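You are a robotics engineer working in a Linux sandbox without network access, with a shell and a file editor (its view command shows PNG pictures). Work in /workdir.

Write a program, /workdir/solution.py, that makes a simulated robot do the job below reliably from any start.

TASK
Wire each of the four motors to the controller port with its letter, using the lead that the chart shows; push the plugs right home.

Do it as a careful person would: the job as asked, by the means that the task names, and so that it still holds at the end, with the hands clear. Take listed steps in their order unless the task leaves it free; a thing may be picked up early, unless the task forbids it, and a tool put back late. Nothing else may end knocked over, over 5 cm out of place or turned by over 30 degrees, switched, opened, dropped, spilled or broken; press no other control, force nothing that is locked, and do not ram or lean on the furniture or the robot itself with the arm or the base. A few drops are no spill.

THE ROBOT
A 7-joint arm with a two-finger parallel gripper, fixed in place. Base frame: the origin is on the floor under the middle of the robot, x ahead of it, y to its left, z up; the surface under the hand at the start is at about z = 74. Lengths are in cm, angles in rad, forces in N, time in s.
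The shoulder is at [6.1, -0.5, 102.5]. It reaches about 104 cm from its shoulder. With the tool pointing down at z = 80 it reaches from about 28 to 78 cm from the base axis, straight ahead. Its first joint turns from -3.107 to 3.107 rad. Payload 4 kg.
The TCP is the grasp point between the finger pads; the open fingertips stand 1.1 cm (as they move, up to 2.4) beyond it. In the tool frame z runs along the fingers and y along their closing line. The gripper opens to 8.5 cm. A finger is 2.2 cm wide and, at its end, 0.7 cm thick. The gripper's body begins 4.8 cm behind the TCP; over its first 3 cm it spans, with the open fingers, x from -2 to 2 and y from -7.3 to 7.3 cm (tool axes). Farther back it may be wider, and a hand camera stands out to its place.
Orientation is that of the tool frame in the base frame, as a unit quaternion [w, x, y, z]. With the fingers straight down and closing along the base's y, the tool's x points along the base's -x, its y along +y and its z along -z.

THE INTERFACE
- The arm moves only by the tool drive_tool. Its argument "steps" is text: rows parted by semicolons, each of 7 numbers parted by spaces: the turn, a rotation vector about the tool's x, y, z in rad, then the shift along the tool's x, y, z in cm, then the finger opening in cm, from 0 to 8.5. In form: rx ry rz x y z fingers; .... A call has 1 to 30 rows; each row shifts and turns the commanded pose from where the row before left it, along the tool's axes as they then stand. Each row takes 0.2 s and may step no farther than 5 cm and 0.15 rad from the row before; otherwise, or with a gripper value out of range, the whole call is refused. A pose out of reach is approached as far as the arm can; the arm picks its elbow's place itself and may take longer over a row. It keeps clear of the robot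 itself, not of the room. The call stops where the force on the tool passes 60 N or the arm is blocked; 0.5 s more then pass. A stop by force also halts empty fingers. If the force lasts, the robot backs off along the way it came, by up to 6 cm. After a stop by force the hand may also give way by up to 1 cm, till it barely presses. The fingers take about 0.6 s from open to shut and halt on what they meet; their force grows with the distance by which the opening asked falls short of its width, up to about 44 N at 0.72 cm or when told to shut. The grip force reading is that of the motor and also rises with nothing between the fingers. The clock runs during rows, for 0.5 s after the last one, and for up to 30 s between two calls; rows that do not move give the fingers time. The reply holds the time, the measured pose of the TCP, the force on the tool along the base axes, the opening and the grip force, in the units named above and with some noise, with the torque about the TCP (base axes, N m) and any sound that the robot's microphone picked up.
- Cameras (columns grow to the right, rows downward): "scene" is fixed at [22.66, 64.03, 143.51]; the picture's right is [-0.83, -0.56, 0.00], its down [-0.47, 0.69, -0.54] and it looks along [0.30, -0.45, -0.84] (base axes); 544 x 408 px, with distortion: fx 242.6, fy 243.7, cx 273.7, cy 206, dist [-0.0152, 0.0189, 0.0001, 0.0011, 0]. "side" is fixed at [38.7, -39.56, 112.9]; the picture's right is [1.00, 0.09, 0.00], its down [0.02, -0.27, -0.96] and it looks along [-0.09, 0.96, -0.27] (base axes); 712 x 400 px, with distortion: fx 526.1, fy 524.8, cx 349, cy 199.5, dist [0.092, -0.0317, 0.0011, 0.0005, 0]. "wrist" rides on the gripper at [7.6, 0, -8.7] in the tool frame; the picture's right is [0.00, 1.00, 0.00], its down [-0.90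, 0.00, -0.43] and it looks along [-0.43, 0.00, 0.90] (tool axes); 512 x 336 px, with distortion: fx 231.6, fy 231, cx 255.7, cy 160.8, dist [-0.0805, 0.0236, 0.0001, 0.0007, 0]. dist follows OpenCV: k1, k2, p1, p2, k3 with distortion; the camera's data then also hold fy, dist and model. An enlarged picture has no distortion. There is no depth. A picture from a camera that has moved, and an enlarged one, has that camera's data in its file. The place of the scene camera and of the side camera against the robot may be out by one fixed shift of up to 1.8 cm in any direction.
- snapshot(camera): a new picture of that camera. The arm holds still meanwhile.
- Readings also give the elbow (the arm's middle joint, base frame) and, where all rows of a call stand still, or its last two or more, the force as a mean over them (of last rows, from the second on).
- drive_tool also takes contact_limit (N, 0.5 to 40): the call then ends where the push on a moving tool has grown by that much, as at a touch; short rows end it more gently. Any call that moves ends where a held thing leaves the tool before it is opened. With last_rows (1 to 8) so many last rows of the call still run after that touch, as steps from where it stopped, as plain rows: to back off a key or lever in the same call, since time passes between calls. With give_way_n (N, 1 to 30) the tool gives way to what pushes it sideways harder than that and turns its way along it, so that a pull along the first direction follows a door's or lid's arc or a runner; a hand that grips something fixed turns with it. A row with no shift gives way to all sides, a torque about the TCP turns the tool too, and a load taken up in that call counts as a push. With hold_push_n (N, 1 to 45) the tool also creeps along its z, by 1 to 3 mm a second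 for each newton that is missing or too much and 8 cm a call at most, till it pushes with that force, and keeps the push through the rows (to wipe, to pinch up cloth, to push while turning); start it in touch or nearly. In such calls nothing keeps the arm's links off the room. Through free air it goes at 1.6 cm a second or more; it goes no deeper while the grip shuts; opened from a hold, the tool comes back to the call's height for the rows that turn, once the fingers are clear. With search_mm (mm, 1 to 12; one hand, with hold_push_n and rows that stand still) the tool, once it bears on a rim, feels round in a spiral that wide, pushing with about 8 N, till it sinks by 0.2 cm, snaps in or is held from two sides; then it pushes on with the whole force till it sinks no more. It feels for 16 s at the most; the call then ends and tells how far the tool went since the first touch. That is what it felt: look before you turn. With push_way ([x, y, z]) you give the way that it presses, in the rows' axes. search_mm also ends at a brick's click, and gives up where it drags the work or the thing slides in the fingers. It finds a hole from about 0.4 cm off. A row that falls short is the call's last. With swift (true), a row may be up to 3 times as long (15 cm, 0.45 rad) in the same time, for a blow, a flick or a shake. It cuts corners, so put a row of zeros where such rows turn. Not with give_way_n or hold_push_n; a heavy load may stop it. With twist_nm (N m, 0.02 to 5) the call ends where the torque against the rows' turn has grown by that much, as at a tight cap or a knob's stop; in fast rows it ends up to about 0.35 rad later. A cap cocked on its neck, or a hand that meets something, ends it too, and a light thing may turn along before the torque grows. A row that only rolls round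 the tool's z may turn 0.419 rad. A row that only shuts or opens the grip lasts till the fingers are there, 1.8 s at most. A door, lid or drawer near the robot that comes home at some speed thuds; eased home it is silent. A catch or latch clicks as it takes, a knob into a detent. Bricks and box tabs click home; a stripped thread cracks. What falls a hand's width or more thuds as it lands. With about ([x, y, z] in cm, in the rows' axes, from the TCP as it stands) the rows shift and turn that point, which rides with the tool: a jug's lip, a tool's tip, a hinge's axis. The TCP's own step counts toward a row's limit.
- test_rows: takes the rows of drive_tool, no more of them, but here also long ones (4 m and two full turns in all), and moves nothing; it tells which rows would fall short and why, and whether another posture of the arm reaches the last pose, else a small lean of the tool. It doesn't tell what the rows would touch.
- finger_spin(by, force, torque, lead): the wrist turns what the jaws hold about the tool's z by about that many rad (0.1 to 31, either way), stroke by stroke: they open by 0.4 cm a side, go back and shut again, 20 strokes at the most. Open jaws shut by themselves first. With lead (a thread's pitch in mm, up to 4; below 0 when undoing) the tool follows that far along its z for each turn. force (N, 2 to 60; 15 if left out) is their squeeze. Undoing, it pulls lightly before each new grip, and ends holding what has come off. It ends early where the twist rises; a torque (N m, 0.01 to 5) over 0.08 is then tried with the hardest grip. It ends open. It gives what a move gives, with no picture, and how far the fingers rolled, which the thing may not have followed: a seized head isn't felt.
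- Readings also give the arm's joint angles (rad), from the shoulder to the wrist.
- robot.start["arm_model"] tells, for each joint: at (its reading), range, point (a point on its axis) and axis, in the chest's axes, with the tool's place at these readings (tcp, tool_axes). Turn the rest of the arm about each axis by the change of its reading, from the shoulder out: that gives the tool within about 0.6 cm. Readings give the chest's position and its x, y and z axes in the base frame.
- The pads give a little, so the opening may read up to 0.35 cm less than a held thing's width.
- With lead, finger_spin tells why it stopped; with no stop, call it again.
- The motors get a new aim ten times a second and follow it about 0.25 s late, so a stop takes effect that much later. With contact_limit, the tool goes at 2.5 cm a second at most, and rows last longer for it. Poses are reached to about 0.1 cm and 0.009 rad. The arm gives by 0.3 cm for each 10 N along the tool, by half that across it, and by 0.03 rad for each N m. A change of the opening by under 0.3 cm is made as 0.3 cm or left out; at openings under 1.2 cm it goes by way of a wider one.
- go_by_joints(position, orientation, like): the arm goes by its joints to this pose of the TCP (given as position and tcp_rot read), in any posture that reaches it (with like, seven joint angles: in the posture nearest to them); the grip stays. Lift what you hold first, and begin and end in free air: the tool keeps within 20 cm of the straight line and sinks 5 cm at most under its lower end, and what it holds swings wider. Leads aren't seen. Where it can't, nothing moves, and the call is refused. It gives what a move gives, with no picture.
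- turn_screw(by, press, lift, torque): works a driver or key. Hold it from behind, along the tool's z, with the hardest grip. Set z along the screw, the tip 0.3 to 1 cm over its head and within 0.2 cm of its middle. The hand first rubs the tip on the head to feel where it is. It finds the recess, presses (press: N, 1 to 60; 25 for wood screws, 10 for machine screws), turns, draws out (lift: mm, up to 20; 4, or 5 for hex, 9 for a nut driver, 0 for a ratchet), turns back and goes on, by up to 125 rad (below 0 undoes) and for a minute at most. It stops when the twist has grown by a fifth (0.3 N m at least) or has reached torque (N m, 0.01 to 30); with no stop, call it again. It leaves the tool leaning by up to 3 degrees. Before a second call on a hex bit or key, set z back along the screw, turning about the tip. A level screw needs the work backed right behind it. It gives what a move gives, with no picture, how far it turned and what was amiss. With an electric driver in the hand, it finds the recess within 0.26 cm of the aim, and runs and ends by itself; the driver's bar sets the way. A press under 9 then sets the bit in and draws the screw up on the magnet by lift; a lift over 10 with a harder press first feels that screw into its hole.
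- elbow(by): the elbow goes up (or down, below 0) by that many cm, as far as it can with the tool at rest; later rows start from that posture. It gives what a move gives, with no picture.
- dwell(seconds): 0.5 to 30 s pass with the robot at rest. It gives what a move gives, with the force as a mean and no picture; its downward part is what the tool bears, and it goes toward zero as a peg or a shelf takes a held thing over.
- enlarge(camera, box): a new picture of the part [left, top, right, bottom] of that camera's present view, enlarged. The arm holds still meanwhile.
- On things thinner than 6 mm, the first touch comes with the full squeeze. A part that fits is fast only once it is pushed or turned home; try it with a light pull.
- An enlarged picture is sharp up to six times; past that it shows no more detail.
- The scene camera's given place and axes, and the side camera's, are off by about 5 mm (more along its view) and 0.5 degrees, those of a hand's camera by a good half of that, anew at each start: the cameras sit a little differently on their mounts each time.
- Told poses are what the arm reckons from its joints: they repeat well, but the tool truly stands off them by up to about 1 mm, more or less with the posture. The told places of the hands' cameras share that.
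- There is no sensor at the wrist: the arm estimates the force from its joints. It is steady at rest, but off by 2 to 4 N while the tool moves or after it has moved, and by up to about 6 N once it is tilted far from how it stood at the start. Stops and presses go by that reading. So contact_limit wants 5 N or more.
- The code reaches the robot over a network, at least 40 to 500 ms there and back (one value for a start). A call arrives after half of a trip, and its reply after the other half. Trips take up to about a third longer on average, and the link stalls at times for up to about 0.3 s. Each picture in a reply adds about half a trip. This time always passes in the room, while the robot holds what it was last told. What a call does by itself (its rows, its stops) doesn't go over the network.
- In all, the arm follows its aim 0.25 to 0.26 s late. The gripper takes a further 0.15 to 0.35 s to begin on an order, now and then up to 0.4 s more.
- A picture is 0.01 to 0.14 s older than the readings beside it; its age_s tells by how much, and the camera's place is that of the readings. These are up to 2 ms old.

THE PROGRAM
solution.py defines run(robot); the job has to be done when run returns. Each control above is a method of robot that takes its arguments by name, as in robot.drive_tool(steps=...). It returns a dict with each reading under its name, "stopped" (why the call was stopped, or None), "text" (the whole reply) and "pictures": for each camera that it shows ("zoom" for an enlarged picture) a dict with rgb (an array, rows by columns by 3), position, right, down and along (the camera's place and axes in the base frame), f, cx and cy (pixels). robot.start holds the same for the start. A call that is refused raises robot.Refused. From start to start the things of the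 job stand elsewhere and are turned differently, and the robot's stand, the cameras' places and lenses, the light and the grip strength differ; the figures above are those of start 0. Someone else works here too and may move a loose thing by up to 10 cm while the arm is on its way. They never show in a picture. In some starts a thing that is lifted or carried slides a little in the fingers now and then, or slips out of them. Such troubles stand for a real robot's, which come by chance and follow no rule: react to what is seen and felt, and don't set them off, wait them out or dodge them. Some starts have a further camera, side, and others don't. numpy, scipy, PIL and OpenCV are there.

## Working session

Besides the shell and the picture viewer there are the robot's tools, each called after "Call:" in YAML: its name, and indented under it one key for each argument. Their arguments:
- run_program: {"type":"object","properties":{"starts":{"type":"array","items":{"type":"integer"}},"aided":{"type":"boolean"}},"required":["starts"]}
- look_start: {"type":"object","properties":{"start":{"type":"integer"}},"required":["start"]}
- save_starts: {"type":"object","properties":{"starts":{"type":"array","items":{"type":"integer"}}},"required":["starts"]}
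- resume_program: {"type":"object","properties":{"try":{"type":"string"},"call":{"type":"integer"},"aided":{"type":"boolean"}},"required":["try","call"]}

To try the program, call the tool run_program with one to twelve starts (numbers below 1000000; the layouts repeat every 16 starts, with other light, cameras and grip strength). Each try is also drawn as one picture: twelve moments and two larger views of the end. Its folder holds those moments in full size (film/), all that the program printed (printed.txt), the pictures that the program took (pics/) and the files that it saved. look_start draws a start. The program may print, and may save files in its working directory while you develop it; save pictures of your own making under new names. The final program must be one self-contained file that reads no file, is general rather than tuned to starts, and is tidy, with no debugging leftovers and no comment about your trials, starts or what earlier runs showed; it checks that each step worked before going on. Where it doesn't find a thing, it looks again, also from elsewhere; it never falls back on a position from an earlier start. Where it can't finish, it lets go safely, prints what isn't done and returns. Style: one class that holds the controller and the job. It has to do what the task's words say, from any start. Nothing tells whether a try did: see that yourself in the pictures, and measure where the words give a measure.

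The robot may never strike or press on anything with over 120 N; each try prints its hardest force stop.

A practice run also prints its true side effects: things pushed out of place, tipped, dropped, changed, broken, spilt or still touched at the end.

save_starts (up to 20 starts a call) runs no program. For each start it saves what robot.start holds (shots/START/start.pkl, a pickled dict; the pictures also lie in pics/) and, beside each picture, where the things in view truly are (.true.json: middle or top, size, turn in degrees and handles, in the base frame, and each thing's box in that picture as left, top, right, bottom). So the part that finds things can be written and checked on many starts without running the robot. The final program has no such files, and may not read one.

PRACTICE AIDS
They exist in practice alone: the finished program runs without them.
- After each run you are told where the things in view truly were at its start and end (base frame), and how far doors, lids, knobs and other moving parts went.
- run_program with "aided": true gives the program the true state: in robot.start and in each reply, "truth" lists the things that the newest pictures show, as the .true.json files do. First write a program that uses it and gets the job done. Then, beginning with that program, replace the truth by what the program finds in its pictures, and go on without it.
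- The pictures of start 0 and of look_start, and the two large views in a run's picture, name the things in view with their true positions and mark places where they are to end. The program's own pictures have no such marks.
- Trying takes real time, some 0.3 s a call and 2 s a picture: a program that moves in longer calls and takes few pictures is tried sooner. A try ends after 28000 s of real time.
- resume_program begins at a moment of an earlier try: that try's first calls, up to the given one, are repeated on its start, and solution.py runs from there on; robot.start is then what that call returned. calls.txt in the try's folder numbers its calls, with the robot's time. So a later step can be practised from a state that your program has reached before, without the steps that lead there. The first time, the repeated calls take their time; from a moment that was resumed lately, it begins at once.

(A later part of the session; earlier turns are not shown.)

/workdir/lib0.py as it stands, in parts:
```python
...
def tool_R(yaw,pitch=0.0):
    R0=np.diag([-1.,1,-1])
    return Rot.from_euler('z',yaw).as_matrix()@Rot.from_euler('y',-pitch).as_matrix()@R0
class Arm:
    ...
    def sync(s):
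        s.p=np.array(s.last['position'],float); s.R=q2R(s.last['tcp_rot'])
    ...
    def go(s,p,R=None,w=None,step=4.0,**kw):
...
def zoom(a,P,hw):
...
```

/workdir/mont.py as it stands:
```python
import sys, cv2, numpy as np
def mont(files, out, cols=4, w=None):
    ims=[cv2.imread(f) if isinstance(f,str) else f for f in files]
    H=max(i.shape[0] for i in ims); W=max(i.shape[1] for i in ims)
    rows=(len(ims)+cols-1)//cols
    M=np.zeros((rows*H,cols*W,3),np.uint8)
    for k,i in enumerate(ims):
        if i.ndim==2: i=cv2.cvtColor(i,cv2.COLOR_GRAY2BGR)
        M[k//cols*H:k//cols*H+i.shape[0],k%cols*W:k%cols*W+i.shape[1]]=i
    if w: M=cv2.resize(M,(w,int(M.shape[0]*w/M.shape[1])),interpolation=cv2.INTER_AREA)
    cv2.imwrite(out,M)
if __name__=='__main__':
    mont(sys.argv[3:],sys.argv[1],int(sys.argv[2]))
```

```bash
cd /workdir; grep -v "^\[{" runs/005_start6/printed.txt | grep -v "^truly" | cut -c1-260; python3 mont.py v/a.png 3 $(ls runs/005_start6/pics/*.png | tail -n +4)
```

```text
go [48.  12.5 85. ] -> [47.94, 12.48, 84.92] [-0.001, 0.001, 1.0, 0.0] [1.9, -1.5, -1.9] 1.56 None []
go [48.  12.5 77.2] -> [48.0, 12.56, 77.19] [-0.002, 0.0, 1.0, 0.001] [-0.6, -1.5, -1.6] 1.56 None []
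go [48.  12.5 75.5] -> [47.96, 12.55, 76.42] [-0.001, 0.0, 1.0, 0.001] [-0.7, -1.3, 0.2] 1.56 stopped in row 13: the force on the tool changed by as much as was asked; the commanded pose now lies on the row's line, as far along as the tool got []
    clock: 6.7 | position: [47.96, 12.55, 76.42] | tcp_rot: [-0.001, 0.0, 1.0, 0.001] | force: [-0.7, -1.3, 0.2] | torque: [0.17, -0.19, 0.17] | width: 1.56 | gripper_force: 0.1 |  ["stopped in row 13: the force on the tool changed by as much as was asked; the
go [48.  12.5 77.2] -> [47.99, 12.48, 77.2] [-0.001, 0.0, 1.0, 0.001] [1.1, -2.1, -3.0] 3.17 None []
go [48.  12.5 77.2] -> [47.99, 12.48, 77.19] [-0.001, 0.0, 1.0, 0.001] [1.2, -2.2, -3.0] 3.17 None []
go [48.  12.5 75.5] -> [48.01, 12.49, 76.33] [-0.002, 0.0, 1.0, 0.001] [0.1, 0.6, -0.8] 3.17 stopped in row 12: the force on the tool changed by as much as was asked; the commanded pose now lies on the row's line, as far along as the tool got []
    clock: 12.1 | position: [48.01, 12.49, 76.33] | tcp_rot: [-0.002, 0.0, 1.0, 0.001] | force: [0.1, 0.6, -0.8] | torque: [-0.07, -0.02, 0.15] | width: 3.17 | gripper_force: 0.0 |  ["stopped in row 12: the force on the tool changed by as much as was asked; th
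go [48.  12.5 82. ] -> [47.96, 12.5, 82.02] [0.0, 0.0, 1.0, 0.002] [-0.5, -2.7, -2.4] 3.17 None []
go [44.72  7.09 80.68] -> [44.68, 7.07, 80.64] [0.127, -0.06, 0.99, 0.006] [1.7, -1.0, -1.9] 3.17 None []
go [44.72  7.09 76.68] -> [44.66, 7.08, 76.6] [0.126, -0.061, 0.99, 0.007] [-0.9, -0.1, -3.1] 3.17 None []
go [44.72  7.09 76.68] -> [44.72, 7.1, 76.67] [0.126, -0.06, 0.99, 0.007] [-0.5, 0.2, -2.7] 1.6 None []
    clock: 18.0 | position: [44.72, 7.1, 76.67] | tcp_rot: [0.126, -0.06, 0.99, 0.007] | force: [-0.5, 0.2, -2.7] | mean force: [-0.6, 0.25, -2.66] | torque: [0.06, -0.08, -0.13] | width: 1.6 | gripper_force: 33.7 |  ['gripper_force: 33.7']
go [44.72  7.09 76.68] -> [44.72, 7.1, 76.67] [0.126, -0.06, 0.99, 0.007] [-0.6, 0.3, -2.8] 1.6 None []
    clock: 19.0 | position: [44.72, 7.1, 76.67] | tcp_rot: [0.126, -0.06, 0.99, 0.007] | force: [-0.6, 0.3, -2.8] | mean force: [-0.56, 0.26, -2.68] | torque: [0.04, -0.09, -0.12] | width: 1.6 | gripper_force: 33.8 |  ['gripper_force: 33.8']
go [44.72  7.09 80.68] -> [44.69, 7.1, 80.69] [0.126, -0.06, 0.99, 0.007] [0.8, -2.1, -4.0] 1.6 None []
go [51.32  7.69 80.01] -> [51.36, 7.73, 80.0] [0.126, -0.002, 0.992, -0.001] [-0.5, -2.4, -1.5] 1.6 None []
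go [52.62  7.69 80.01] -> [52.56, 7.65, 80.01] [0.126, -0.003, 0.992, 0.0] [-0.5, -2.5, -3.0] 1.6 None []
go [52.72  7.69 80.01] -> [52.67, 7.68, 80.04] [0.127, -0.003, 0.992, 0.0] [-0.6, -3.1, -2.4] 1.6 None []
    clock: 25.0 | position: [52.67, 7.68, 80.04] | tcp_rot: [0.127, -0.003, 0.992, 0.0] | force: [-0.6, -3.1, -2.4] | torque: [0.42, -0.06, -0.05] | width: 1.6 | gripper_force: 33.8 |  []
go [52.82  7.69 80.01] -> [52.75, 7.73, 80.03] [0.127, -0.003, 0.992, 0.0] [-0.9, -2.9, -2.9] 1.6 None []
    clock: 25.9 | position: [52.75, 7.73, 80.03] | tcp_rot: [0.127, -0.003, 0.992, 0.0] | force: [-0.9, -2.9, -2.9] | torque: [0.37, -0.15, -0.04] | width: 1.6 | gripper_force: 34.2 |  []
go [52.92  7.69 80.01] -> [52.9, 7.65, 80.01] [0.127, -0.003, 0.992, 0.0] [-0.4, -1.8, -2.6] 1.6 None []
    clock: 26.8 | position: [52.9, 7.65, 80.01] | tcp_rot: [0.127, -0.003, 0.992, 0.0] | force: [-0.4, -1.8, -2.6] | torque: [0.2, -0.01, -0.05] | width: 1.6 | gripper_force: 34.4 |  []
go [53.02  7.69 80.01] -> [52.95, 7.69, 80.04] [0.127, -0.003, 0.992, 0.0] [-1.2, -1.8, -1.1] 1.6 None []
    clock: 27.8 | position: [52.95, 7.69, 80.04] | tcp_rot: [0.127, -0.003, 0.992, 0.0] | force: [-1.2, -1.8, -1.1] | torque: [0.2, -0.03, -0.05] | width: 1.6 | gripper_force: 33.4 |  []
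go [53.12  7.69 80.01] -> [52.99, 7.7, 80.04] [0.126, -0.003, 0.992, 0.0] [-1.9, -2.5, -1.6] 1.6 None []
    clock: 28.6 | position: [52.99, 7.7, 80.04] | tcp_rot: [0.126, -0.003, 0.992, 0.0] | force: [-1.9, -2.5, -1.6] | torque: [0.24, 0.04, -0.02] | width: 1.6 | gripper_force: 33.6 |  []
go [53.22  7.69 80.01] -> [53.06, 7.71, 80.09] [0.125, -0.003, 0.992, 0.0] [-4.0, -1.6, -1.2] 1.6 None []
    clock: 29.6 | position: [53.06, 7.71, 80.09] | tcp_rot: [0.125, -0.003, 0.992, 0.0] | force: [-4.0, -1.6, -1.2] | torque: [0.19, 0.04, -0.04] | width: 1.6 | gripper_force: 33.1 |  []
go [53.32  7.69 80.01] -> [53.06, 7.71, 80.09] [0.125, -0.003, 0.992, 0.0] [-5.0, -1.5, -1.1] 1.6 None []
    clock: 30.5 | position: [53.06, 7.71, 80.09] | tcp_rot: [0.125, -0.003, 0.992, 0.0] | force: [-5.0, -1.5, -1.1] | torque: [0.16, 0.04, -0.04] | width: 1.6 | gripper_force: 34.3 |  []
go [53.42  7.69 80.01] -> [53.08, 7.7, 80.09] [0.124, -0.002, 0.992, 0.0] [-6.2, -1.6, -0.6] 1.6 None []
    clock: 31.4 | position: [53.08, 7.7, 80.09] | tcp_rot: [0.124, -0.002, 0.992, 0.0] | force: [-6.2, -1.6, -0.6] | torque: [0.13, 0.05, -0.05] | width: 1.6 | gripper_force: 34.0 |  []
go [53.52  7.69 80.01] -> [53.11, 7.68, 80.09] [0.124, -0.002, 0.992, 0.0] [-7.6, -2.4, 0.5] 1.6 None []
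    clock: 32.3 | position: [53.11, 7.68, 80.09] | tcp_rot: [0.124, -0.002, 0.992, 0.0] | force: [-7.6, -2.4, 0.5] | torque: [0.16, 0.13, -0.05] | width: 1.6 | gripper_force: 33.7 |  []
go [53.62  7.69 80.01] -> [53.16, 7.63, 80.1] [0.123, -0.002, 0.992, -0.001] [-9.1, -2.8, 1.4] 1.6 None []
    clock: 33.2 | position: [53.16, 7.63, 80.1] | tcp_rot: [0.123, -0.002, 0.992, -0.001] | force: [-9.1, -2.8, 1.4] | torque: [0.12, 0.16, -0.05] | width: 1.6 | gripper_force: 33.9 |  []
go [53.72  7.69 80.01] -> [53.17, 7.62, 80.1] [0.122, -0.002, 0.993, -0.001] [-9.6, -2.4, 1.5] 1.6 None []
    clock: 34.1 | position: [53.17, 7.62, 80.1] | tcp_rot: [0.122, -0.002, 0.993, -0.001] | force: [-9.6, -2.4, 1.5] | torque: [0.1, 0.16, -0.05] | width: 1.6 | gripper_force: 33.2 |  []
go [53.82  7.69 80.01] -> [53.2, 7.6, 80.11] [0.122, -0.002, 0.993, -0.001] [-10.8, -2.5, 1.6] 1.6 None []
    clock: 35.0 | position: [53.2, 7.6, 80.11] | tcp_rot: [0.122, -0.002, 0.993, -0.001] | force: [-10.8, -2.5, 1.6] | torque: [0.0, 0.22, -0.09] | width: 1.6 | gripper_force: 33.8 |  []
go [53.92  7.69 80.01] -> [53.21, 7.6, 80.11] [0.121, -0.002, 0.993, -0.001] [-12.7, -3.1, 2.5] 1.6 None []
    clock: 36.0 | position: [53.21, 7.6, 80.11] | tcp_rot: [0.121, -0.002, 0.993, -0.001] | force: [-12.7, -3.1, 2.5] | torque: [0.02, 0.24, -0.1] | width: 1.6 | gripper_force: 33.1 |  []
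go [54.02  7.69 80.01] -> [53.37, 7.59, 80.11] [0.12, -0.002, 0.993, 0.0] [-13.1, -3.5, 3.9] 1.6 None []
    clock: 36.9 | position: [53.37, 7.59, 80.11] | tcp_rot: [0.12, -0.002, 0.993, 0.0] | force: [-13.1, -3.5, 3.9] | torque: [0.19, 0.11, -0.08] | width: 1.6 | gripper_force: 33.7 |  []
go [54.12  7.69 80.01] -> [53.37, 7.59, 80.11] [0.12, -0.002, 0.993, 0.0] [-13.8, -3.4, 3.6] 1.6 None []
    clock: 37.8 | position: [53.37, 7.59, 80.11] | tcp_rot: [0.12, -0.002, 0.993, 0.0] | force: [-13.8, -3.4, 3.6] | torque: [0.2, 0.14, -0.06] | width: 1.6 | gripper_force: 33.7 |  []
go [54.12  7.69 80.01] -> [53.37, 7.59, 80.12] [0.12, -0.002, 0.993, 0.0] [-0.4, -1.7, -1.4] 3.0 None []
    clock: 40.2 | position: [53.37, 7.59, 80.12] | tcp_rot: [0.12, -0.002, 0.993, 0.0] | force: [-0.4, -1.7, -1.4] | mean force: [-0.51, -1.86, -1.51] | torque: [0.19, 0.0, -0.06] | width: 3.0 | gripper_force: 0.2 |  ['gripper_force: 0.2']
go [54.12  7.69 80.01] -> [53.37, 7.59, 80.12] [0.12, -0.002, 0.993, 0.0] [-0.3, -1.9, -1.4] 3.0 None []
    clock: 41.1 | position: [53.37, 7.59, 80.12] | tcp_rot: [0.12, -0.002, 0.993, 0.0] | force: [-0.3, -1.9, -1.4] | mean force: [-0.34, -1.84, -1.39] | torque: [0.22, -0.02, -0.06] | width: 3.0 | gripper_force: 0.0 |  ['gripper_force: 0.0']
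go [53.12  7.69 85.01] -> [53.05, 7.67, 85.08] [0.125, -0.002, 0.992, -0.002] [0.7, -1.5, -2.0] 3.0 None []
```

View /workdir/v/a.png

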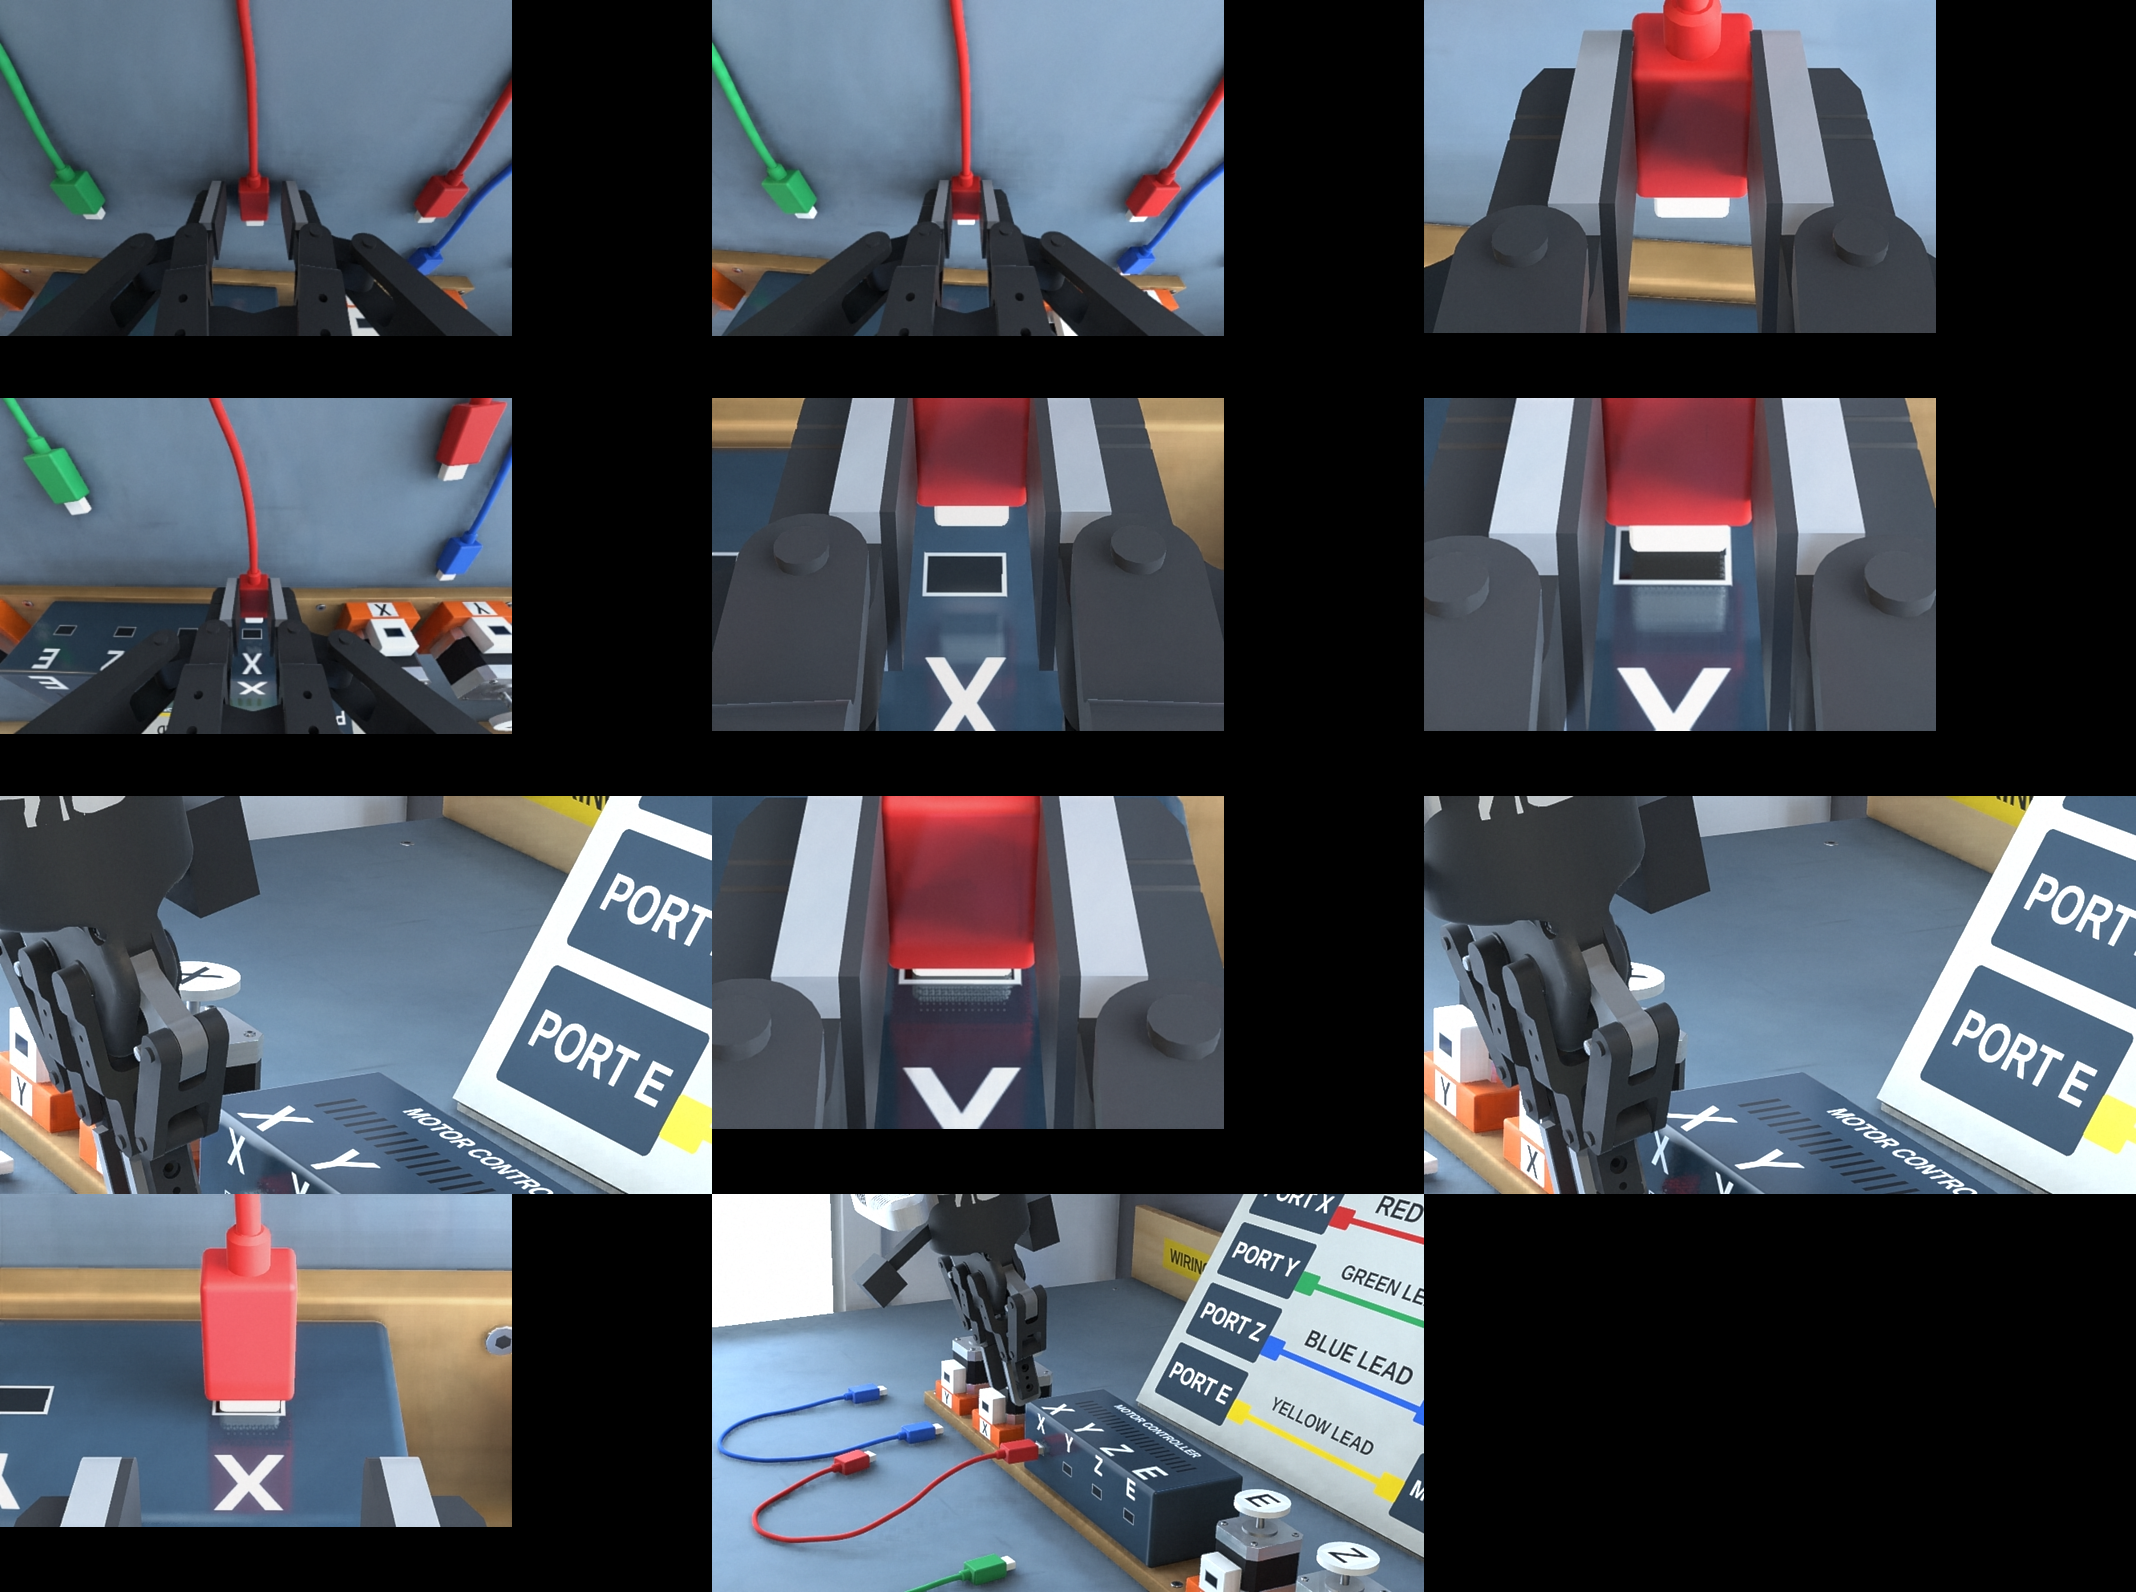

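```bash
cd /workdir; cat >> lib0.py <<'E'
def show(r): print('   ',[l for l in r['text'].split('\n') if not l.startswith(('chest','elbow','joint','truth','tcp_rot','width'))])
def plugs(a,col):
    a.r.snapshot(camera='side')
    r=a.r.snapshot(camera='side')
    return [(t['centre'],t['yaw'],t['tilt'],t['foot_top_z']) for t in r['truth'] if t['name']==col+' plug']
E
cat lib0.py > solution.py; cat >> solution.py <<'E'
def run(robot):
    a=Arm(robot)
    a.go([48,12.5,85],tool_R(0,0),w=3.2)
    pit=0.25
    def pick(c,yaw):
        yaw=np.radians(yaw); d=np.array([np.cos(yaw),np.sin(yaw),0]); R=tool_R(yaw,pit)
        c=np.array(c)-0.35*d
        g=c-R[:,2]*(2.35-0.2)
        a.go(g+[0,0,6],R,w=3.2); a.go(g,step=1); a.go(g,w=0); a.go(g+[0,0,4])
        return R.T@(c-g)
    off=pick([45.6,7.2,74.6],7)
    R=tool_R(0,pit)
    def at(x,y=7.65,z=77.93): return np.array([x-2.45,y,z])-R@off
    a.go(at(54.3),R); a.go(at(55.6))
    for x in np.arange(55.9,59.5,0.2):
        r=a.go(at(x))
        if 'sound' in r['text'] or r['stopped']: show(r)
        if a.last['force'][0]<-42: break
    zoom(a,[55.5,7.7,78],45)
    show(a.go(at(56.6)))
    show(a.go(a.p,w=3.0))
    a.go(a.p+[-1,0,5]); zoom(a,[54.5,7.7,78],60)
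    print(plugs(a,'red'))
    off=pick([44.3,18.2,74.6],19)
    a.go(at(54.3,17.67),R); zoom(a,[55,17.7,78],60); a.go(at(55.6,17.67)); zoom(a,[55,17.7,78],60)
    way=R.T@np.array([1.,0,0])
    for n in (10,20,30):
        show(robot.drive_tool(steps='; '.join(['0 0 0 0 0 0 0']*10),hold_push_n=n,push_way=list(way)))
    a.last=robot.dwell(seconds=0.5); show(a.last); a.sync()
    zoom(a,[55.5,17.7,78],45)
    show(a.go(a.p,w=3.0))
    a.go(a.p+[-1,0,5]); zoom(a,[54.5,17.7,78],60)
    print(plugs(a,'red'))
E
```

```text
(no output)
```

Call:
run_program:
  starts: [6]
  aided: true

```text
start 6: the program ran to its end; ended at 58 s after 51 calls; force stops 0; side effects: none; picture: runs/006_start6/film.png
truly, at the start (base frame, cm): blue lead middle [41.4, 26.8, 74.3]; blue plug middle [50.9, 33.1, 74.6], turned -85.0 degrees; blue plug middle [51.8, 22.1, 74.6], turned -85.0 degrees; red lead middle [35.0, 11.3, 74.3]; red plug middle [44.1, 18.1, 74.6], turned -83.0 degrees; red plug middle [45.6, 7.2, 74.6], turned -83.0 degrees; green lead middle [37.1, -9.3, 74.3]; green plug middle [46.4, -3.0, 74.6], turned -83.0 degrees; green plug middle [47.7, -13.9, 74.6], turned -83.0 degrees; yellow lead middle [29.8, -21.3, 74.3]; yellow plug middle [39.6, -15.7, 74.6], turned -90.0 degrees; yellow plug middle [39.7, -26.7, 74.6], turned -90.0 degrees; wiring chart middle [84.2, 1.3, 87.3], turned -87.0 degrees
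truly, at the end (base frame, cm): blue lead middle [41.4, 26.8, 74.3]; blue plug middle [50.9, 33.1, 74.6], turned -85.0 degrees; blue plug middle [51.8, 22.1, 74.6], turned -85.0 degrees; red lead middle [44.4, 12.5, 75.1]; red plug middle [53.7, 17.9, 75.2], turned -92.0 degrees; red plug middle [54.7, 7.6, 77.9], turned -90.0 degrees; green lead middle [37.1, -9.3, 74.3]; green plug middle [46.4, -3.0, 74.6], turned -83.0 degrees; green plug middle [47.7, -13.9, 74.6], turned -83.0 degrees; yellow lead middle [29.8, -21.3, 74.3]; yellow plug middle [39.6, -15.7, 74.6], turned -90.0 degrees; yellow plug middle [39.7, -26.7, 74.6], turned -90.0 degrees; wiring chart middle [84.2, 1.3, 87.3], turned -87.0 degrees
> [54.13, 7.63, 79.8] [0.128, 0.001, 0.992, 0.0] [10.9, -2.7, -8.4] 1.6 None []
    ['clock: 29.2', 'position: [54.13, 7.63, 79.8]', 'force: [10.9, -2.7, -8.4]', 'torque: [0.46, -0.01, 0.17]', 'gripper_force: 33.9']
go [53.62  7.65 80.01] -> [54.13, 7.63, 79.8] [0.128, 0.002, 0.992, 0.0] [-0.6, -2.2, -0.8] 3.0 None []
    ['clock: 30.9', 'position: [54.13, 7.63, 79.8]', 'force: [-0.6, -2.2, -0.8]', 'mean force: [-0.59, -2.36, -0.76]', 'torque: [0.43, 0.0, 0.16]', 'gripper_force: 0.0']
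go [52.62  7.65 85.01] -> [52.45, 7.62, 84.98] [0.124, 0.002, 0.992, -0.001] [1.0, -1.3, -2.3] 3.0 None []
[([44.3, 18.2, 74.6], -69.0, 90, [74.0, 75.2]), ([54.7, 7.6, 77.9], -90.0, 93, [77.2, 78.6])]
go [43.47 17.91 82.68] -> [43.42, 17.88, 82.57] [0.122, -0.164, 0.979, 0.019] [2.6, -1.3, -1.4] 3.29 None []
go [43.47 17.91 76.68] -> [43.33, 18.0, 76.73] [0.122, -0.164, 0.979, 0.019] [0.5, -2.4, -3.2] 3.29 None []
go [43.47 17.91 76.68] -> [43.33, 18.0, 76.72] [0.122, -0.164, 0.979, 0.019] [0.6, -2.1, -3.3] 1.6 None []
go [43.47 17.91 80.68] -> [43.36, 17.97, 80.68] [0.123, -0.165, 0.978, 0.021] [0.8, -2.1, -2.1] 1.6 None []
go [51.32 17.67 80.01] -> [51.15, 17.71, 80.03] [0.126, 0.001, 0.992, 0.002] [-0.4, -2.4, -2.1] 1.6 None []
go [52.62 17.67 80.01] -> [52.52, 17.69, 80.01] [0.123, 0.0, 0.992, 0.001] [0.1, -2.7, -2.1] 1.6 None []
    ['clock: 45.9', 'position: [52.85, 17.78, 79.97]', 'force: [-10.5, -4.5, 0.9]', 'mean force: [-8.9, -4.05, 1.01]', 'torque: [0.43, 0.18, 0.25]', 'gripper_force: 33.8']
    ['clock: 48.6', 'position: [52.87, 17.8, 79.9]', 'force: [-20.2, -5.3, 4.2]', 'mean force: [-19.22, -5.24, 3.98]', 'torque: [0.47, 0.33, 0.27]', 'gripper_force: 34.0']
    ['clock: 51.3', 'position: [52.9, 17.82, 79.86]', 'force: [-30.1, -5.1, 6.4]', 'mean force: [-28.9, -5.16, 6.41]', 'torque: [0.3, 0.35, 0.29]', 'gripper_force: 33.2']
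    ['clock: 52.5', 'position: [52.91, 17.82, 79.85]', 'force: [-30.1, -4.9, 6.4]', 'mean force: [-30.05, -5.08, 6.36]', 'torque: [0.29, 0.32, 0.27]', 'gripper_force: 33.6']
go [52.91 17.82 79.85] -> [52.9, 17.85, 79.81] [0.105, -0.002, 0.994, 0.001] [0.4, -2.5, -2.0] 3.0 None []
    ['clock: 55.1', 'position: [52.9, 17.85, 79.81]', 'force: [0.4, -2.5, -2.0]', 'mean force: [0.13, -2.61, -2.07]', 'torque: [0.37, 0.1, 0.26]', 'gripper_force: 0.1']
go [51.91 17.82 84.85] -> [53.43, 17.77, 84.86] [0.125, 0.002, 0.992, 0.0] [0.5, -0.9, -1.2] 3.0 None []
[([53.7, 17.9, 75.2], -92.0, 98, [74.3, 76.1]), ([54.7, 7.6, 77.9], -90.0, 93, [77.2, 78.6])]
```

```bash
cd /workdir; d=$(ls -d runs/* | tail -1); grep -v "^\[{" $d/printed.txt | grep -v "^truly" | cut -c1-420; python3 mont.py v/a.png 3 $(ls $d/pics/*zoom.png)
```

```text
go [48.  12.5 85. ] -> [47.95, 12.49, 84.93] [0.0, 0.002, 1.0, -0.001] [1.9, -1.5, -1.7] 3.19 None []
go [44.72  7.09 82.68] -> [44.7, 7.05, 82.66] [0.126, -0.059, 0.99, 0.009] [-1.1, -1.6, -2.0] 3.19 None []
go [44.72  7.09 76.68] -> [44.61, 7.13, 76.64] [0.124, -0.059, 0.99, 0.008] [0.4, -2.4, -2.6] 3.19 None []
go [44.72  7.09 76.68] -> [44.73, 7.15, 76.66] [0.125, -0.059, 0.99, 0.009] [0.2, -1.6, -2.0] 1.6 None []
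go [44.72  7.09 80.68] -> [44.65, 7.13, 80.64] [0.124, -0.059, 0.99, 0.009] [-0.3, -1.5, -2.8] 1.6 None []
go [51.32  7.65 80.01] -> [51.24, 7.66, 79.98] [0.126, -0.001, 0.992, -0.002] [0.2, -1.8, -4.0] 1.6 None []
go [52.62  7.65 80.01] -> [52.48, 7.63, 79.97] [0.126, -0.002, 0.992, -0.001] [-0.7, -0.3, -1.9] 1.6 None []
go [52.92  7.65 80.01] -> [52.82, 7.61, 79.98] [0.126, -0.001, 0.992, -0.002] [-0.8, -0.7, -1.4] 1.6 None []
go [53.12  7.65 80.01] -> [52.99, 7.69, 80.05] [0.127, -0.001, 0.992, -0.002] [-1.3, -2.1, 0.7] 1.6 None []
go [53.32  7.65 80.01] -> [53.05, 7.69, 80.05] [0.126, -0.002, 0.992, -0.001] [-4.1, -1.6, 2.1] 1.6 None []
go [53.52  7.65 80.01] -> [53.1, 7.67, 80.06] [0.123, -0.001, 0.992, -0.001] [-6.7, -2.3, 3.1] 1.6 None []
go [53.72  7.65 80.01] -> [53.14, 7.65, 80.06] [0.122, -0.001, 0.993, -0.002] [-8.7, -3.8, 4.2] 1.6 None []
go [53.92  7.65 80.01] -> [53.19, 7.63, 80.09] [0.12, -0.001, 0.993, -0.002] [-12.6, -3.4, 5.7] 1.6 None []
go [54.12  7.65 80.01] -> [53.37, 7.63, 80.07] [0.119, 0.0, 0.993, 0.0] [-12.4, -2.6, 3.6] 1.6 None []
go [54.32  7.65 80.01] -> [53.4, 7.64, 80.08] [0.118, 0.001, 0.993, 0.0] [-15.6, -2.9, 5.8] 1.6 None []
go [54.52  7.65 80.01] -> [53.52, 7.62, 80.1] [0.118, 0.002, 0.993, -0.001] [-16.2, -4.4, 5.5] 1.6 None []
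go [54.72  7.65 80.01] -> [53.84, 7.63, 80.08] [0.119, 0.002, 0.993, 0.0] [-14.2, -3.4, 3.8] 1.6 None []
go [54.92  7.65 80.01] -> [53.87, 7.63, 80.08] [0.119, 0.001, 0.993, 0.0] [-17.5, -3.6, 5.5] 1.6 None []
go [55.12  7.65 80.01] -> [53.88, 7.63, 80.08] [0.117, 0.001, 0.993, 0.0] [-21.6, -3.3, 6.9] 1.6 None []
go [55.32  7.65 80.01] -> [53.89, 7.63, 80.07] [0.114, 0.001, 0.993, 0.0] [-24.9, -4.1, 8.4] 1.6 None []
go [55.52  7.65 80.01] -> [53.92, 7.63, 80.05] [0.11, 0.001, 0.994, 0.0] [-27.3, -4.5, 9.9] 1.6 None []
go [55.72  7.65 80.01] -> [53.94, 7.63, 80.05] [0.109, 0.001, 0.994, 0.0] [-29.7, -5.0, 11.5] 1.6 None []
go [55.92  7.65 80.01] -> [53.96, 7.63, 80.04] [0.106, 0.001, 0.994, 0.0] [-33.1, -4.6, 12.9] 1.6 None []
go [56.12  7.65 80.01] -> [54.01, 7.62, 80.02] [0.103, 0.001, 0.995, 0.001] [-36.4, -4.7, 14.6] 1.6 None []
go [56.32  7.65 80.01] -> [54.09, 7.61, 79.99] [0.101, 0.001, 0.995, 0.0] [-38.0, -5.8, 13.4] 1.6 None []
go [56.52  7.65 80.01] -> [54.26, 7.61, 79.94] [0.1, 0.0, 0.995, 0.0] [-38.3, -5.6, 13.0] 1.6 None []
go [53.62  7.65 80.01] -> [54.13, 7.63, 79.8] [0.128, 0.001, 0.992, 0.0] [10.9, -2.7, -8.4] 1.6 None []
    ['clock: 29.2', 'position: [54.13, 7.63, 79.8]', 'force: [10.9, -2.7, -8.4]', 'torque: [0.46, -0.01, 0.17]', 'gripper_force: 33.9']
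go [53.62  7.65 80.01] -> [54.13, 7.63, 79.8] [0.128, 0.002, 0.992, 0.0] [-0.6, -2.2, -0.8] 3.0 None []
    ['clock: 30.9', 'position: [54.13, 7.63, 79.8]', 'force: [-0.6, -2.2, -0.8]', 'mean force: [-0.59, -2.36, -0.76]', 'torque: [0.43, 0.0, 0.16]', 'gripper_force: 0.0']
go [52.62  7.65 85.01] -> [52.45, 7.62, 84.98] [0.124, 0.002, 0.992, -0.001] [1.0, -1.3, -2.3] 3.0 None []
[([44.3, 18.2, 74.6], -69.0, 90, [74.0, 75.2]), ([54.7, 7.6, 77.9], -90.0, 93, [77.2, 78.6])]
go [43.47 17.91 82.68] -> [43.42, 17.88, 82.57] [0.122, -0.164, 0.979, 0.019] [2.6, -1.3, -1.4] 3.29 None []
go [43.47 17.91 76.68] -> [43.33, 18.0, 76.73] [0.122, -0.164, 0.979, 0.019] [0.5, -2.4, -3.2] 3.29 None []
go [43.47 17.91 76.68] -> [43.33, 18.0, 76.72] [0.122, -0.164, 0.979, 0.019] [0.6, -2.1, -3.3] 1.6 None []
go [43.47 17.91 80.68] -> [43.36, 17.97, 80.68] [0.123, -0.165, 0.978, 0.021] [0.8, -2.1, -2.1] 1.6 None []
go [51.32 17.67 80.01] -> [51.15, 17.71, 80.03] [0.126, 0.001, 0.992, 0.002] [-0.4, -2.4, -2.1] 1.6 None []
go [52.62 17.67 80.01] -> [52.52, 17.69, 80.01] [0.123, 0.0, 0.992, 0.001] [0.1, -2.7, -2.1] 1.6 None []
    ['clock: 45.9', 'position: [52.85, 17.78, 79.97]', 'force: [-10.5, -4.5, 0.9]', 'mean force: [-8.9, -4.05, 1.01]', 'torque: [0.43, 0.18, 0.25]', 'gripper_force: 33.8']
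    ['clock: 48.6', 'position: [52.87, 17.8, 79.9]', 'force: [-20.2, -5.3, 4.2]', 'mean force: [-19.22, -5.24, 3.98]', 'torque: [0.47, 0.33, 0.27]', 'gripper_force: 34.0']
    ['clock: 51.3', 'position: [52.9, 17.82, 79.86]', 'force: [-30.1, -5.1, 6.4]', 'mean force: [-28.9, -5.16, 6.41]', 'torque: [0.3, 0.35, 0.29]', 'gripper_force: 33.2']
    ['clock: 52.5', 'position: [52.91, 17.82, 79.85]', 'force: [-30.1, -4.9, 6.4]', 'mean force: [-30.05, -5.08, 6.36]', 'torque: [0.29, 0.32, 0.27]', 'gripper_force: 33.6']
go [52.91 17.82 79.85] -> [52.9, 17.85, 79.81] [0.105, -0.002, 0.994, 0.001] [0.4, -2.5, -2.0] 3.0 None []
    ['clock: 55.1', 'position: [52.9, 17.85, 79.81]', 'force: [0.4, -2.5, -2.0]', 'mean force: [0.13, -2.61, -2.07]', 'torque: [0.37, 0.1, 0.26]', 'gripper_force: 0.1']
go [51.91 17.82 84.85] -> [53.43, 17.77, 84.86] [0.125, 0.002, 0.992, 0.0] [0.5, -0.9, -1.2] 3.0 None []
[([53.7, 17.9, 75.2], -92.0, 98, [74.3, 76.1]), ([54.7, 7.6, 77.9], -90.0, 93, [77.2, 78.6])]
```

View /workdir/v/a.png

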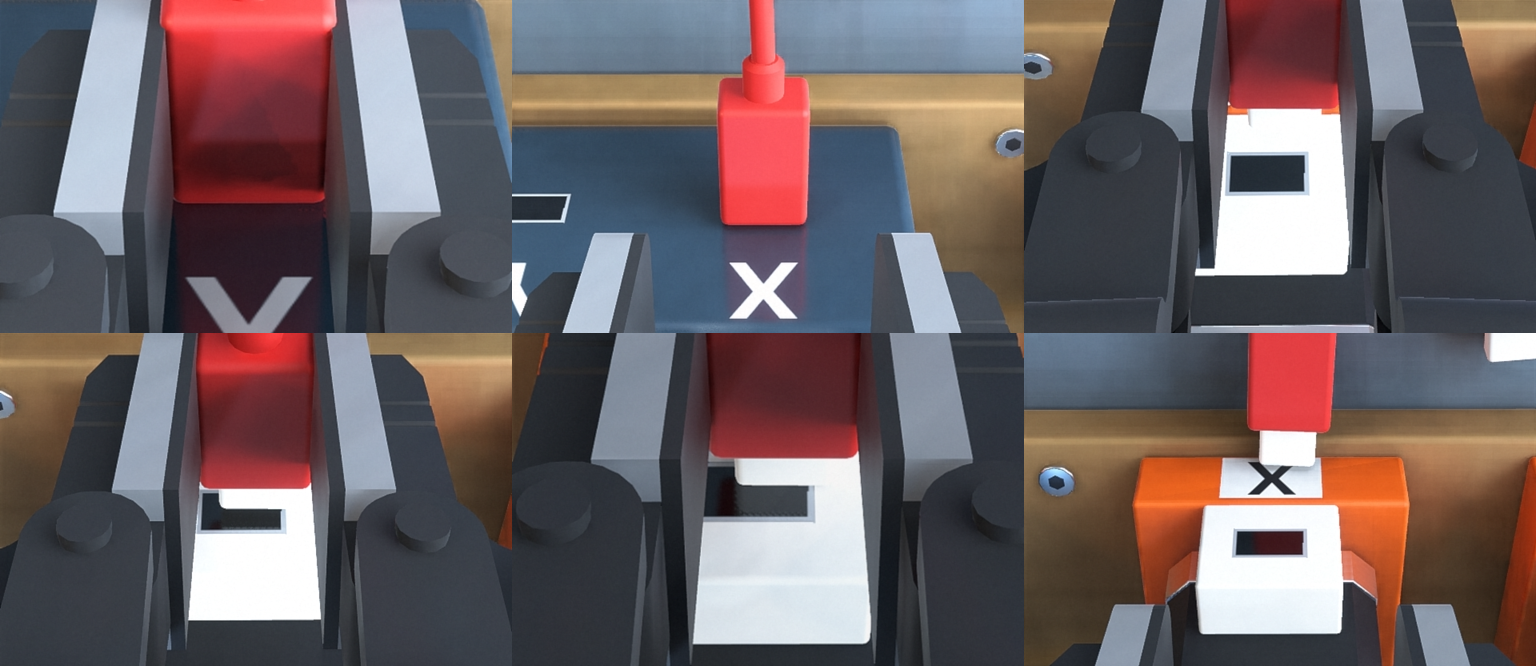

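```bash
cd /workdir; cat lib0.py > solution.py; cat >> solution.py <<'E'
def run(robot):
    a=Arm(robot)
    a.go([48,12.5,90],tool_R(0,0),w=3.2)
    pit=0.25
    def pick(c,yaw):
        yaw=np.radians(yaw); d=np.array([np.cos(yaw),np.sin(yaw),0]); R=tool_R(yaw,pit)
        c=np.array(c)-0.35*d
        g=c-R[:,2]*(2.35-0.2)
        a.go(g+[0,0,6],R,w=3.2); a.go(g,step=1); a.go(g,w=0); a.go(g+[0,0,4])
        return R.T@(c-g)
    off=pick([51.8,22.1,74.6],5)
    R=tool_R(0,pit)
    for p in ([48,22,86],[47,22,96],[46,22,106],[45,22,116],[45,0,116],[45,0,108],[46,-8,100],[48,-16,90],[50,-23,81]):
        a.go(p,R,step=2); r=robot.snapshot(camera='side'); print([(t['centre'],t['yaw'],t['tilt'],t['foot_top_z']) for t in r['truth'] if t['name']=='blue plug'])
    robot.snapshot(camera='scene')
    a.go([48,-23,76.8]); a.go(a.p,w=3.2); a.go(a.p+[0,0,10])
    a.go([48,18,86])
    off=pick([45.6,7.2,74.6],7)
    for p in ([48,0,82],[48,-10,82],[48,-20,82],[48,-30,82]):
        a.go(p,R,step=2); r=robot.snapshot(camera='side'); print([(t['centre'],t['yaw'],t['tilt'],t['foot_top_z']) for t in r['truth'] if t['name']=='red plug'])
    robot.snapshot(camera='scene')
E
```

```text
(no output)
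```

Call:
run_program:
  starts: [6]
  aided: true

```text
start 6: the program ran to its end; ended at 52 s after 41 calls; force stops 0; side effects: mw red lead b is still touched; picture: runs/007_start6/film.png
truly, at the start (base frame, cm): blue lead middle [41.4, 26.8, 74.3]; blue plug middle [50.9, 33.1, 74.6], turned -85.0 degrees; blue plug middle [51.8, 22.1, 74.6], turned -85.0 degrees; red lead middle [35.0, 11.3, 74.3]; red plug middle [44.1, 18.1, 74.6], turned -83.0 degrees; red plug middle [45.6, 7.2, 74.6], turned -83.0 degrees; green lead middle [37.1, -9.3, 74.3]; green plug middle [46.4, -3.0, 74.6], turned -83.0 degrees; green plug middle [47.7, -13.9, 74.6], turned -83.0 degrees; yellow lead middle [29.8, -21.3, 74.3]; yellow plug middle [39.6, -15.7, 74.6], turned -90.0 degrees; yellow plug middle [39.7, -26.7, 74.6], turned -90.0 degrees; wiring chart middle [84.2, 1.3, 87.3], turned -87.0 degrees
truly, at the end (base frame, cm): blue lead middle [37.3, -14.9, 74.5]; blue plug middle [41.9, -0.9, 74.6], turned -35.0 degrees; blue plug middle [48.8, -22.8, 74.7], turned -96.0 degrees; red lead middle [38.2, -19.6, 76.3]; red plug middle [38.9, -2.3, 74.7], turned -9.0 degrees; red plug middle [48.8, -29.9, 79.9], turned -90.0 degrees; green lead middle [37.1, -9.5, 74.3]; green plug middle [46.3, -3.0, 74.6], turned -78.0 degrees; green plug middle [47.7, -13.9, 74.6], turned -83.0 degrees; yellow lead middle [29.8, -21.3, 74.3]; yellow plug middle [39.6, -15.7, 74.6], turned -90.0 degrees; yellow plug middle [39.7, -26.7, 74.6], turned -90.0 degrees
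.4] 1.6 None []
[([38.4, -3.4, 80.8], 80.0, 5, [78.6, 83.0]), ([45.9, 0.0, 113.9], -90.0, 90, [113.3, 114.5])]
go [ 45   0 108] -> [44.96, -0.02, 108.03] [0.124, 0.0, 0.992, 0.0] [-0.3, -1.6, -1.6] 1.6 None []
[([39.3, 3.2, 76.1], 66.0, 30, [73.8, 78.3]), ([45.8, 0.0, 106.0], -90.0, 90, [105.4, 106.6])]
go [ 46  -8 100] -> [45.98, -8.01, 100.0] [0.124, 0.0, 0.992, 0.001] [0.3, -1.8, -1.9] 1.6 None []
[([38.9, 1.9, 75.1], 63.0, 72, [73.7, 76.6]), ([46.8, -8.0, 98.0], -90.0, 90, [97.4, 98.6])]
go [ 48 -16  90] -> [47.91, -16.0, 90.07] [0.123, 0.0, 0.992, 0.001] [-0.8, -1.1, -1.2] 1.6 None []
[([39.1, 1.7, 74.9], -13.0, 90, [74.0, 75.8]), ([48.8, -16.0, 88.0], -90.0, 90, [87.4, 88.6])]
go [ 50 -23  81] -> [49.92, -22.99, 81.03] [0.123, 0.0, 0.992, 0.001] [0.2, 0.3, -1.4] 1.6 None []
[([40.3, 1.3, 74.6], -20.0, 89, [74.0, 75.3]), ([50.8, -23.0, 79.0], -90.0, 90, [78.4, 79.6])]
go [ 48.  -23.   76.8] -> [47.89, -22.96, 76.8] [0.123, 0.001, 0.992, 0.001] [2.7, -1.5, -3.4] 1.6 None []
go [ 48.  -23.   76.8] -> [47.91, -22.96, 76.81] [0.123, 0.0, 0.992, 0.0] [2.8, -1.5, -3.5] 3.19 None []
go [ 48.  -23.   86.8] -> [47.9, -22.94, 86.86] [0.123, 0.0, 0.992, 0.0] [0.6, -1.7, -3.4] 3.19 None []
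go [48 18 86] -> [47.96, 17.98, 86.06] [0.123, 0.0, 0.992, 0.0] [0.1, -2.7, 1.3] 3.19 None []
go [44.72  7.09 82.68] -> [44.58, 7.21, 82.67] [0.125, -0.059, 0.99, 0.008] [0.0, -1.2, -2.2] 3.19 None []
go [44.72  7.09 76.68] -> [44.62, 7.19, 76.69] [0.125, -0.059, 0.99, 0.008] [0.5, -0.7, -2.1] 3.19 None []
go [44.72  7.09 76.68] -> [44.62, 7.2, 76.71] [0.125, -0.059, 0.99, 0.008] [0.7, -0.7, -2.2] 1.6 None []
go [44.72  7.09 80.68] -> [44.63, 7.21, 80.69] [0.125, -0.059, 0.99, 0.008] [1.9, -2.1, -1.5] 1.6 None []
go [48  0 82] -> [47.9, 0.05, 81.97] [0.125, 0.001, 0.992, 0.001] [0.9, -2.9, -1.9] 1.6 None []
[([44.3, 18.0, 74.6], -61.0, 90, [74.0, 75.2]), ([48.8, 0.1, 79.9], -90.0, 90, [79.3, 80.5])]
go [ 48 -10  82] -> [47.95, -9.86, 81.98] [0.125, 0.001, 0.992, 0.0] [-0.4, -1.8, -2.1] 1.6 None []
[([44.4, 16.1, 74.6], -28.0, 90, [74.0, 75.2]), ([48.9, -9.9, 79.9], -90.0, 90, [79.3, 80.5])]
go [ 48 -20  82] -> [47.89, -19.86, 81.96] [0.125, 0.001, 0.992, 0.001] [0.9, -0.7, -2.0] 1.6 None []
[([41.8, 4.3, 74.6], -32.0, 90, [74.0, 75.2]), ([48.8, -19.9, 79.9], -90.0, 90, [79.3, 80.5])]
go [ 48 -30  82] -> [47.88, -29.94, 81.93] [0.125, 0.001, 0.992, 0.001] [0.3, -1.4, -3.4] 1.6 None []
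[([38.9, -2.3, 74.7], -9.0, 87, [74.0, 75.4]), ([48.8, -29.9, 79.8], -90.0, 90, [79.2, 80.4])]
```

```bash
cd /workdir; d=$(ls -d runs/* | tail -1); grep "^\[(" $d/printed.txt | cut -c1-420; python3 mont.py v/a.png 3 $(ls $d/pics/*.png | tail -n +4)
```

```text
[([50.8, 33.2, 74.7], -85.0, 90, [74.0, 75.5]), ([48.9, 22.0, 83.9], -90.0, 90, [83.3, 84.6])]
[([50.5, 34.1, 74.9], 32.0, 87, [73.9, 75.8]), ([47.9, 22.0, 93.9], -90.0, 90, [93.3, 94.5])]
[([48.3, 32.1, 75.8], 46.0, 47, [73.7, 77.8]), ([46.9, 22.0, 104.0], -90.0, 90, [103.4, 104.6])]
[([44.7, 29.4, 82.2], 62.0, 23, [79.9, 84.5]), ([45.9, 22.0, 114.0], -90.0, 90, [113.4, 114.6])]
[([38.4, -3.4, 80.8], 80.0, 5, [78.6, 83.0]), ([45.9, 0.0, 113.9], -90.0, 90, [113.3, 114.5])]
[([39.3, 3.2, 76.1], 66.0, 30, [73.8, 78.3]), ([45.8, 0.0, 106.0], -90.0, 90, [105.4, 106.6])]
[([38.9, 1.9, 75.1], 63.0, 72, [73.7, 76.6]), ([46.8, -8.0, 98.0], -90.0, 90, [97.4, 98.6])]
[([39.1, 1.7, 74.9], -13.0, 90, [74.0, 75.8]), ([48.8, -16.0, 88.0], -90.0, 90, [87.4, 88.6])]
[([40.3, 1.3, 74.6], -20.0, 89, [74.0, 75.3]), ([50.8, -23.0, 79.0], -90.0, 90, [78.4, 79.6])]
[([44.3, 18.0, 74.6], -61.0, 90, [74.0, 75.2]), ([48.8, 0.1, 79.9], -90.0, 90, [79.3, 80.5])]
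[([44.4, 16.1, 74.6], -28.0, 90, [74.0, 75.2]), ([48.9, -9.9, 79.9], -90.0, 90, [79.3, 80.5])]
[([41.8, 4.3, 74.6], -32.0, 90, [74.0, 75.2]), ([48.8, -19.9, 79.9], -90.0, 90, [79.3, 80.5])]
[([38.9, -2.3, 74.7], -9.0, 87, [74.0, 75.4]), ([48.8, -29.9, 79.8], -90.0, 90, [79.2, 80.4])]
```

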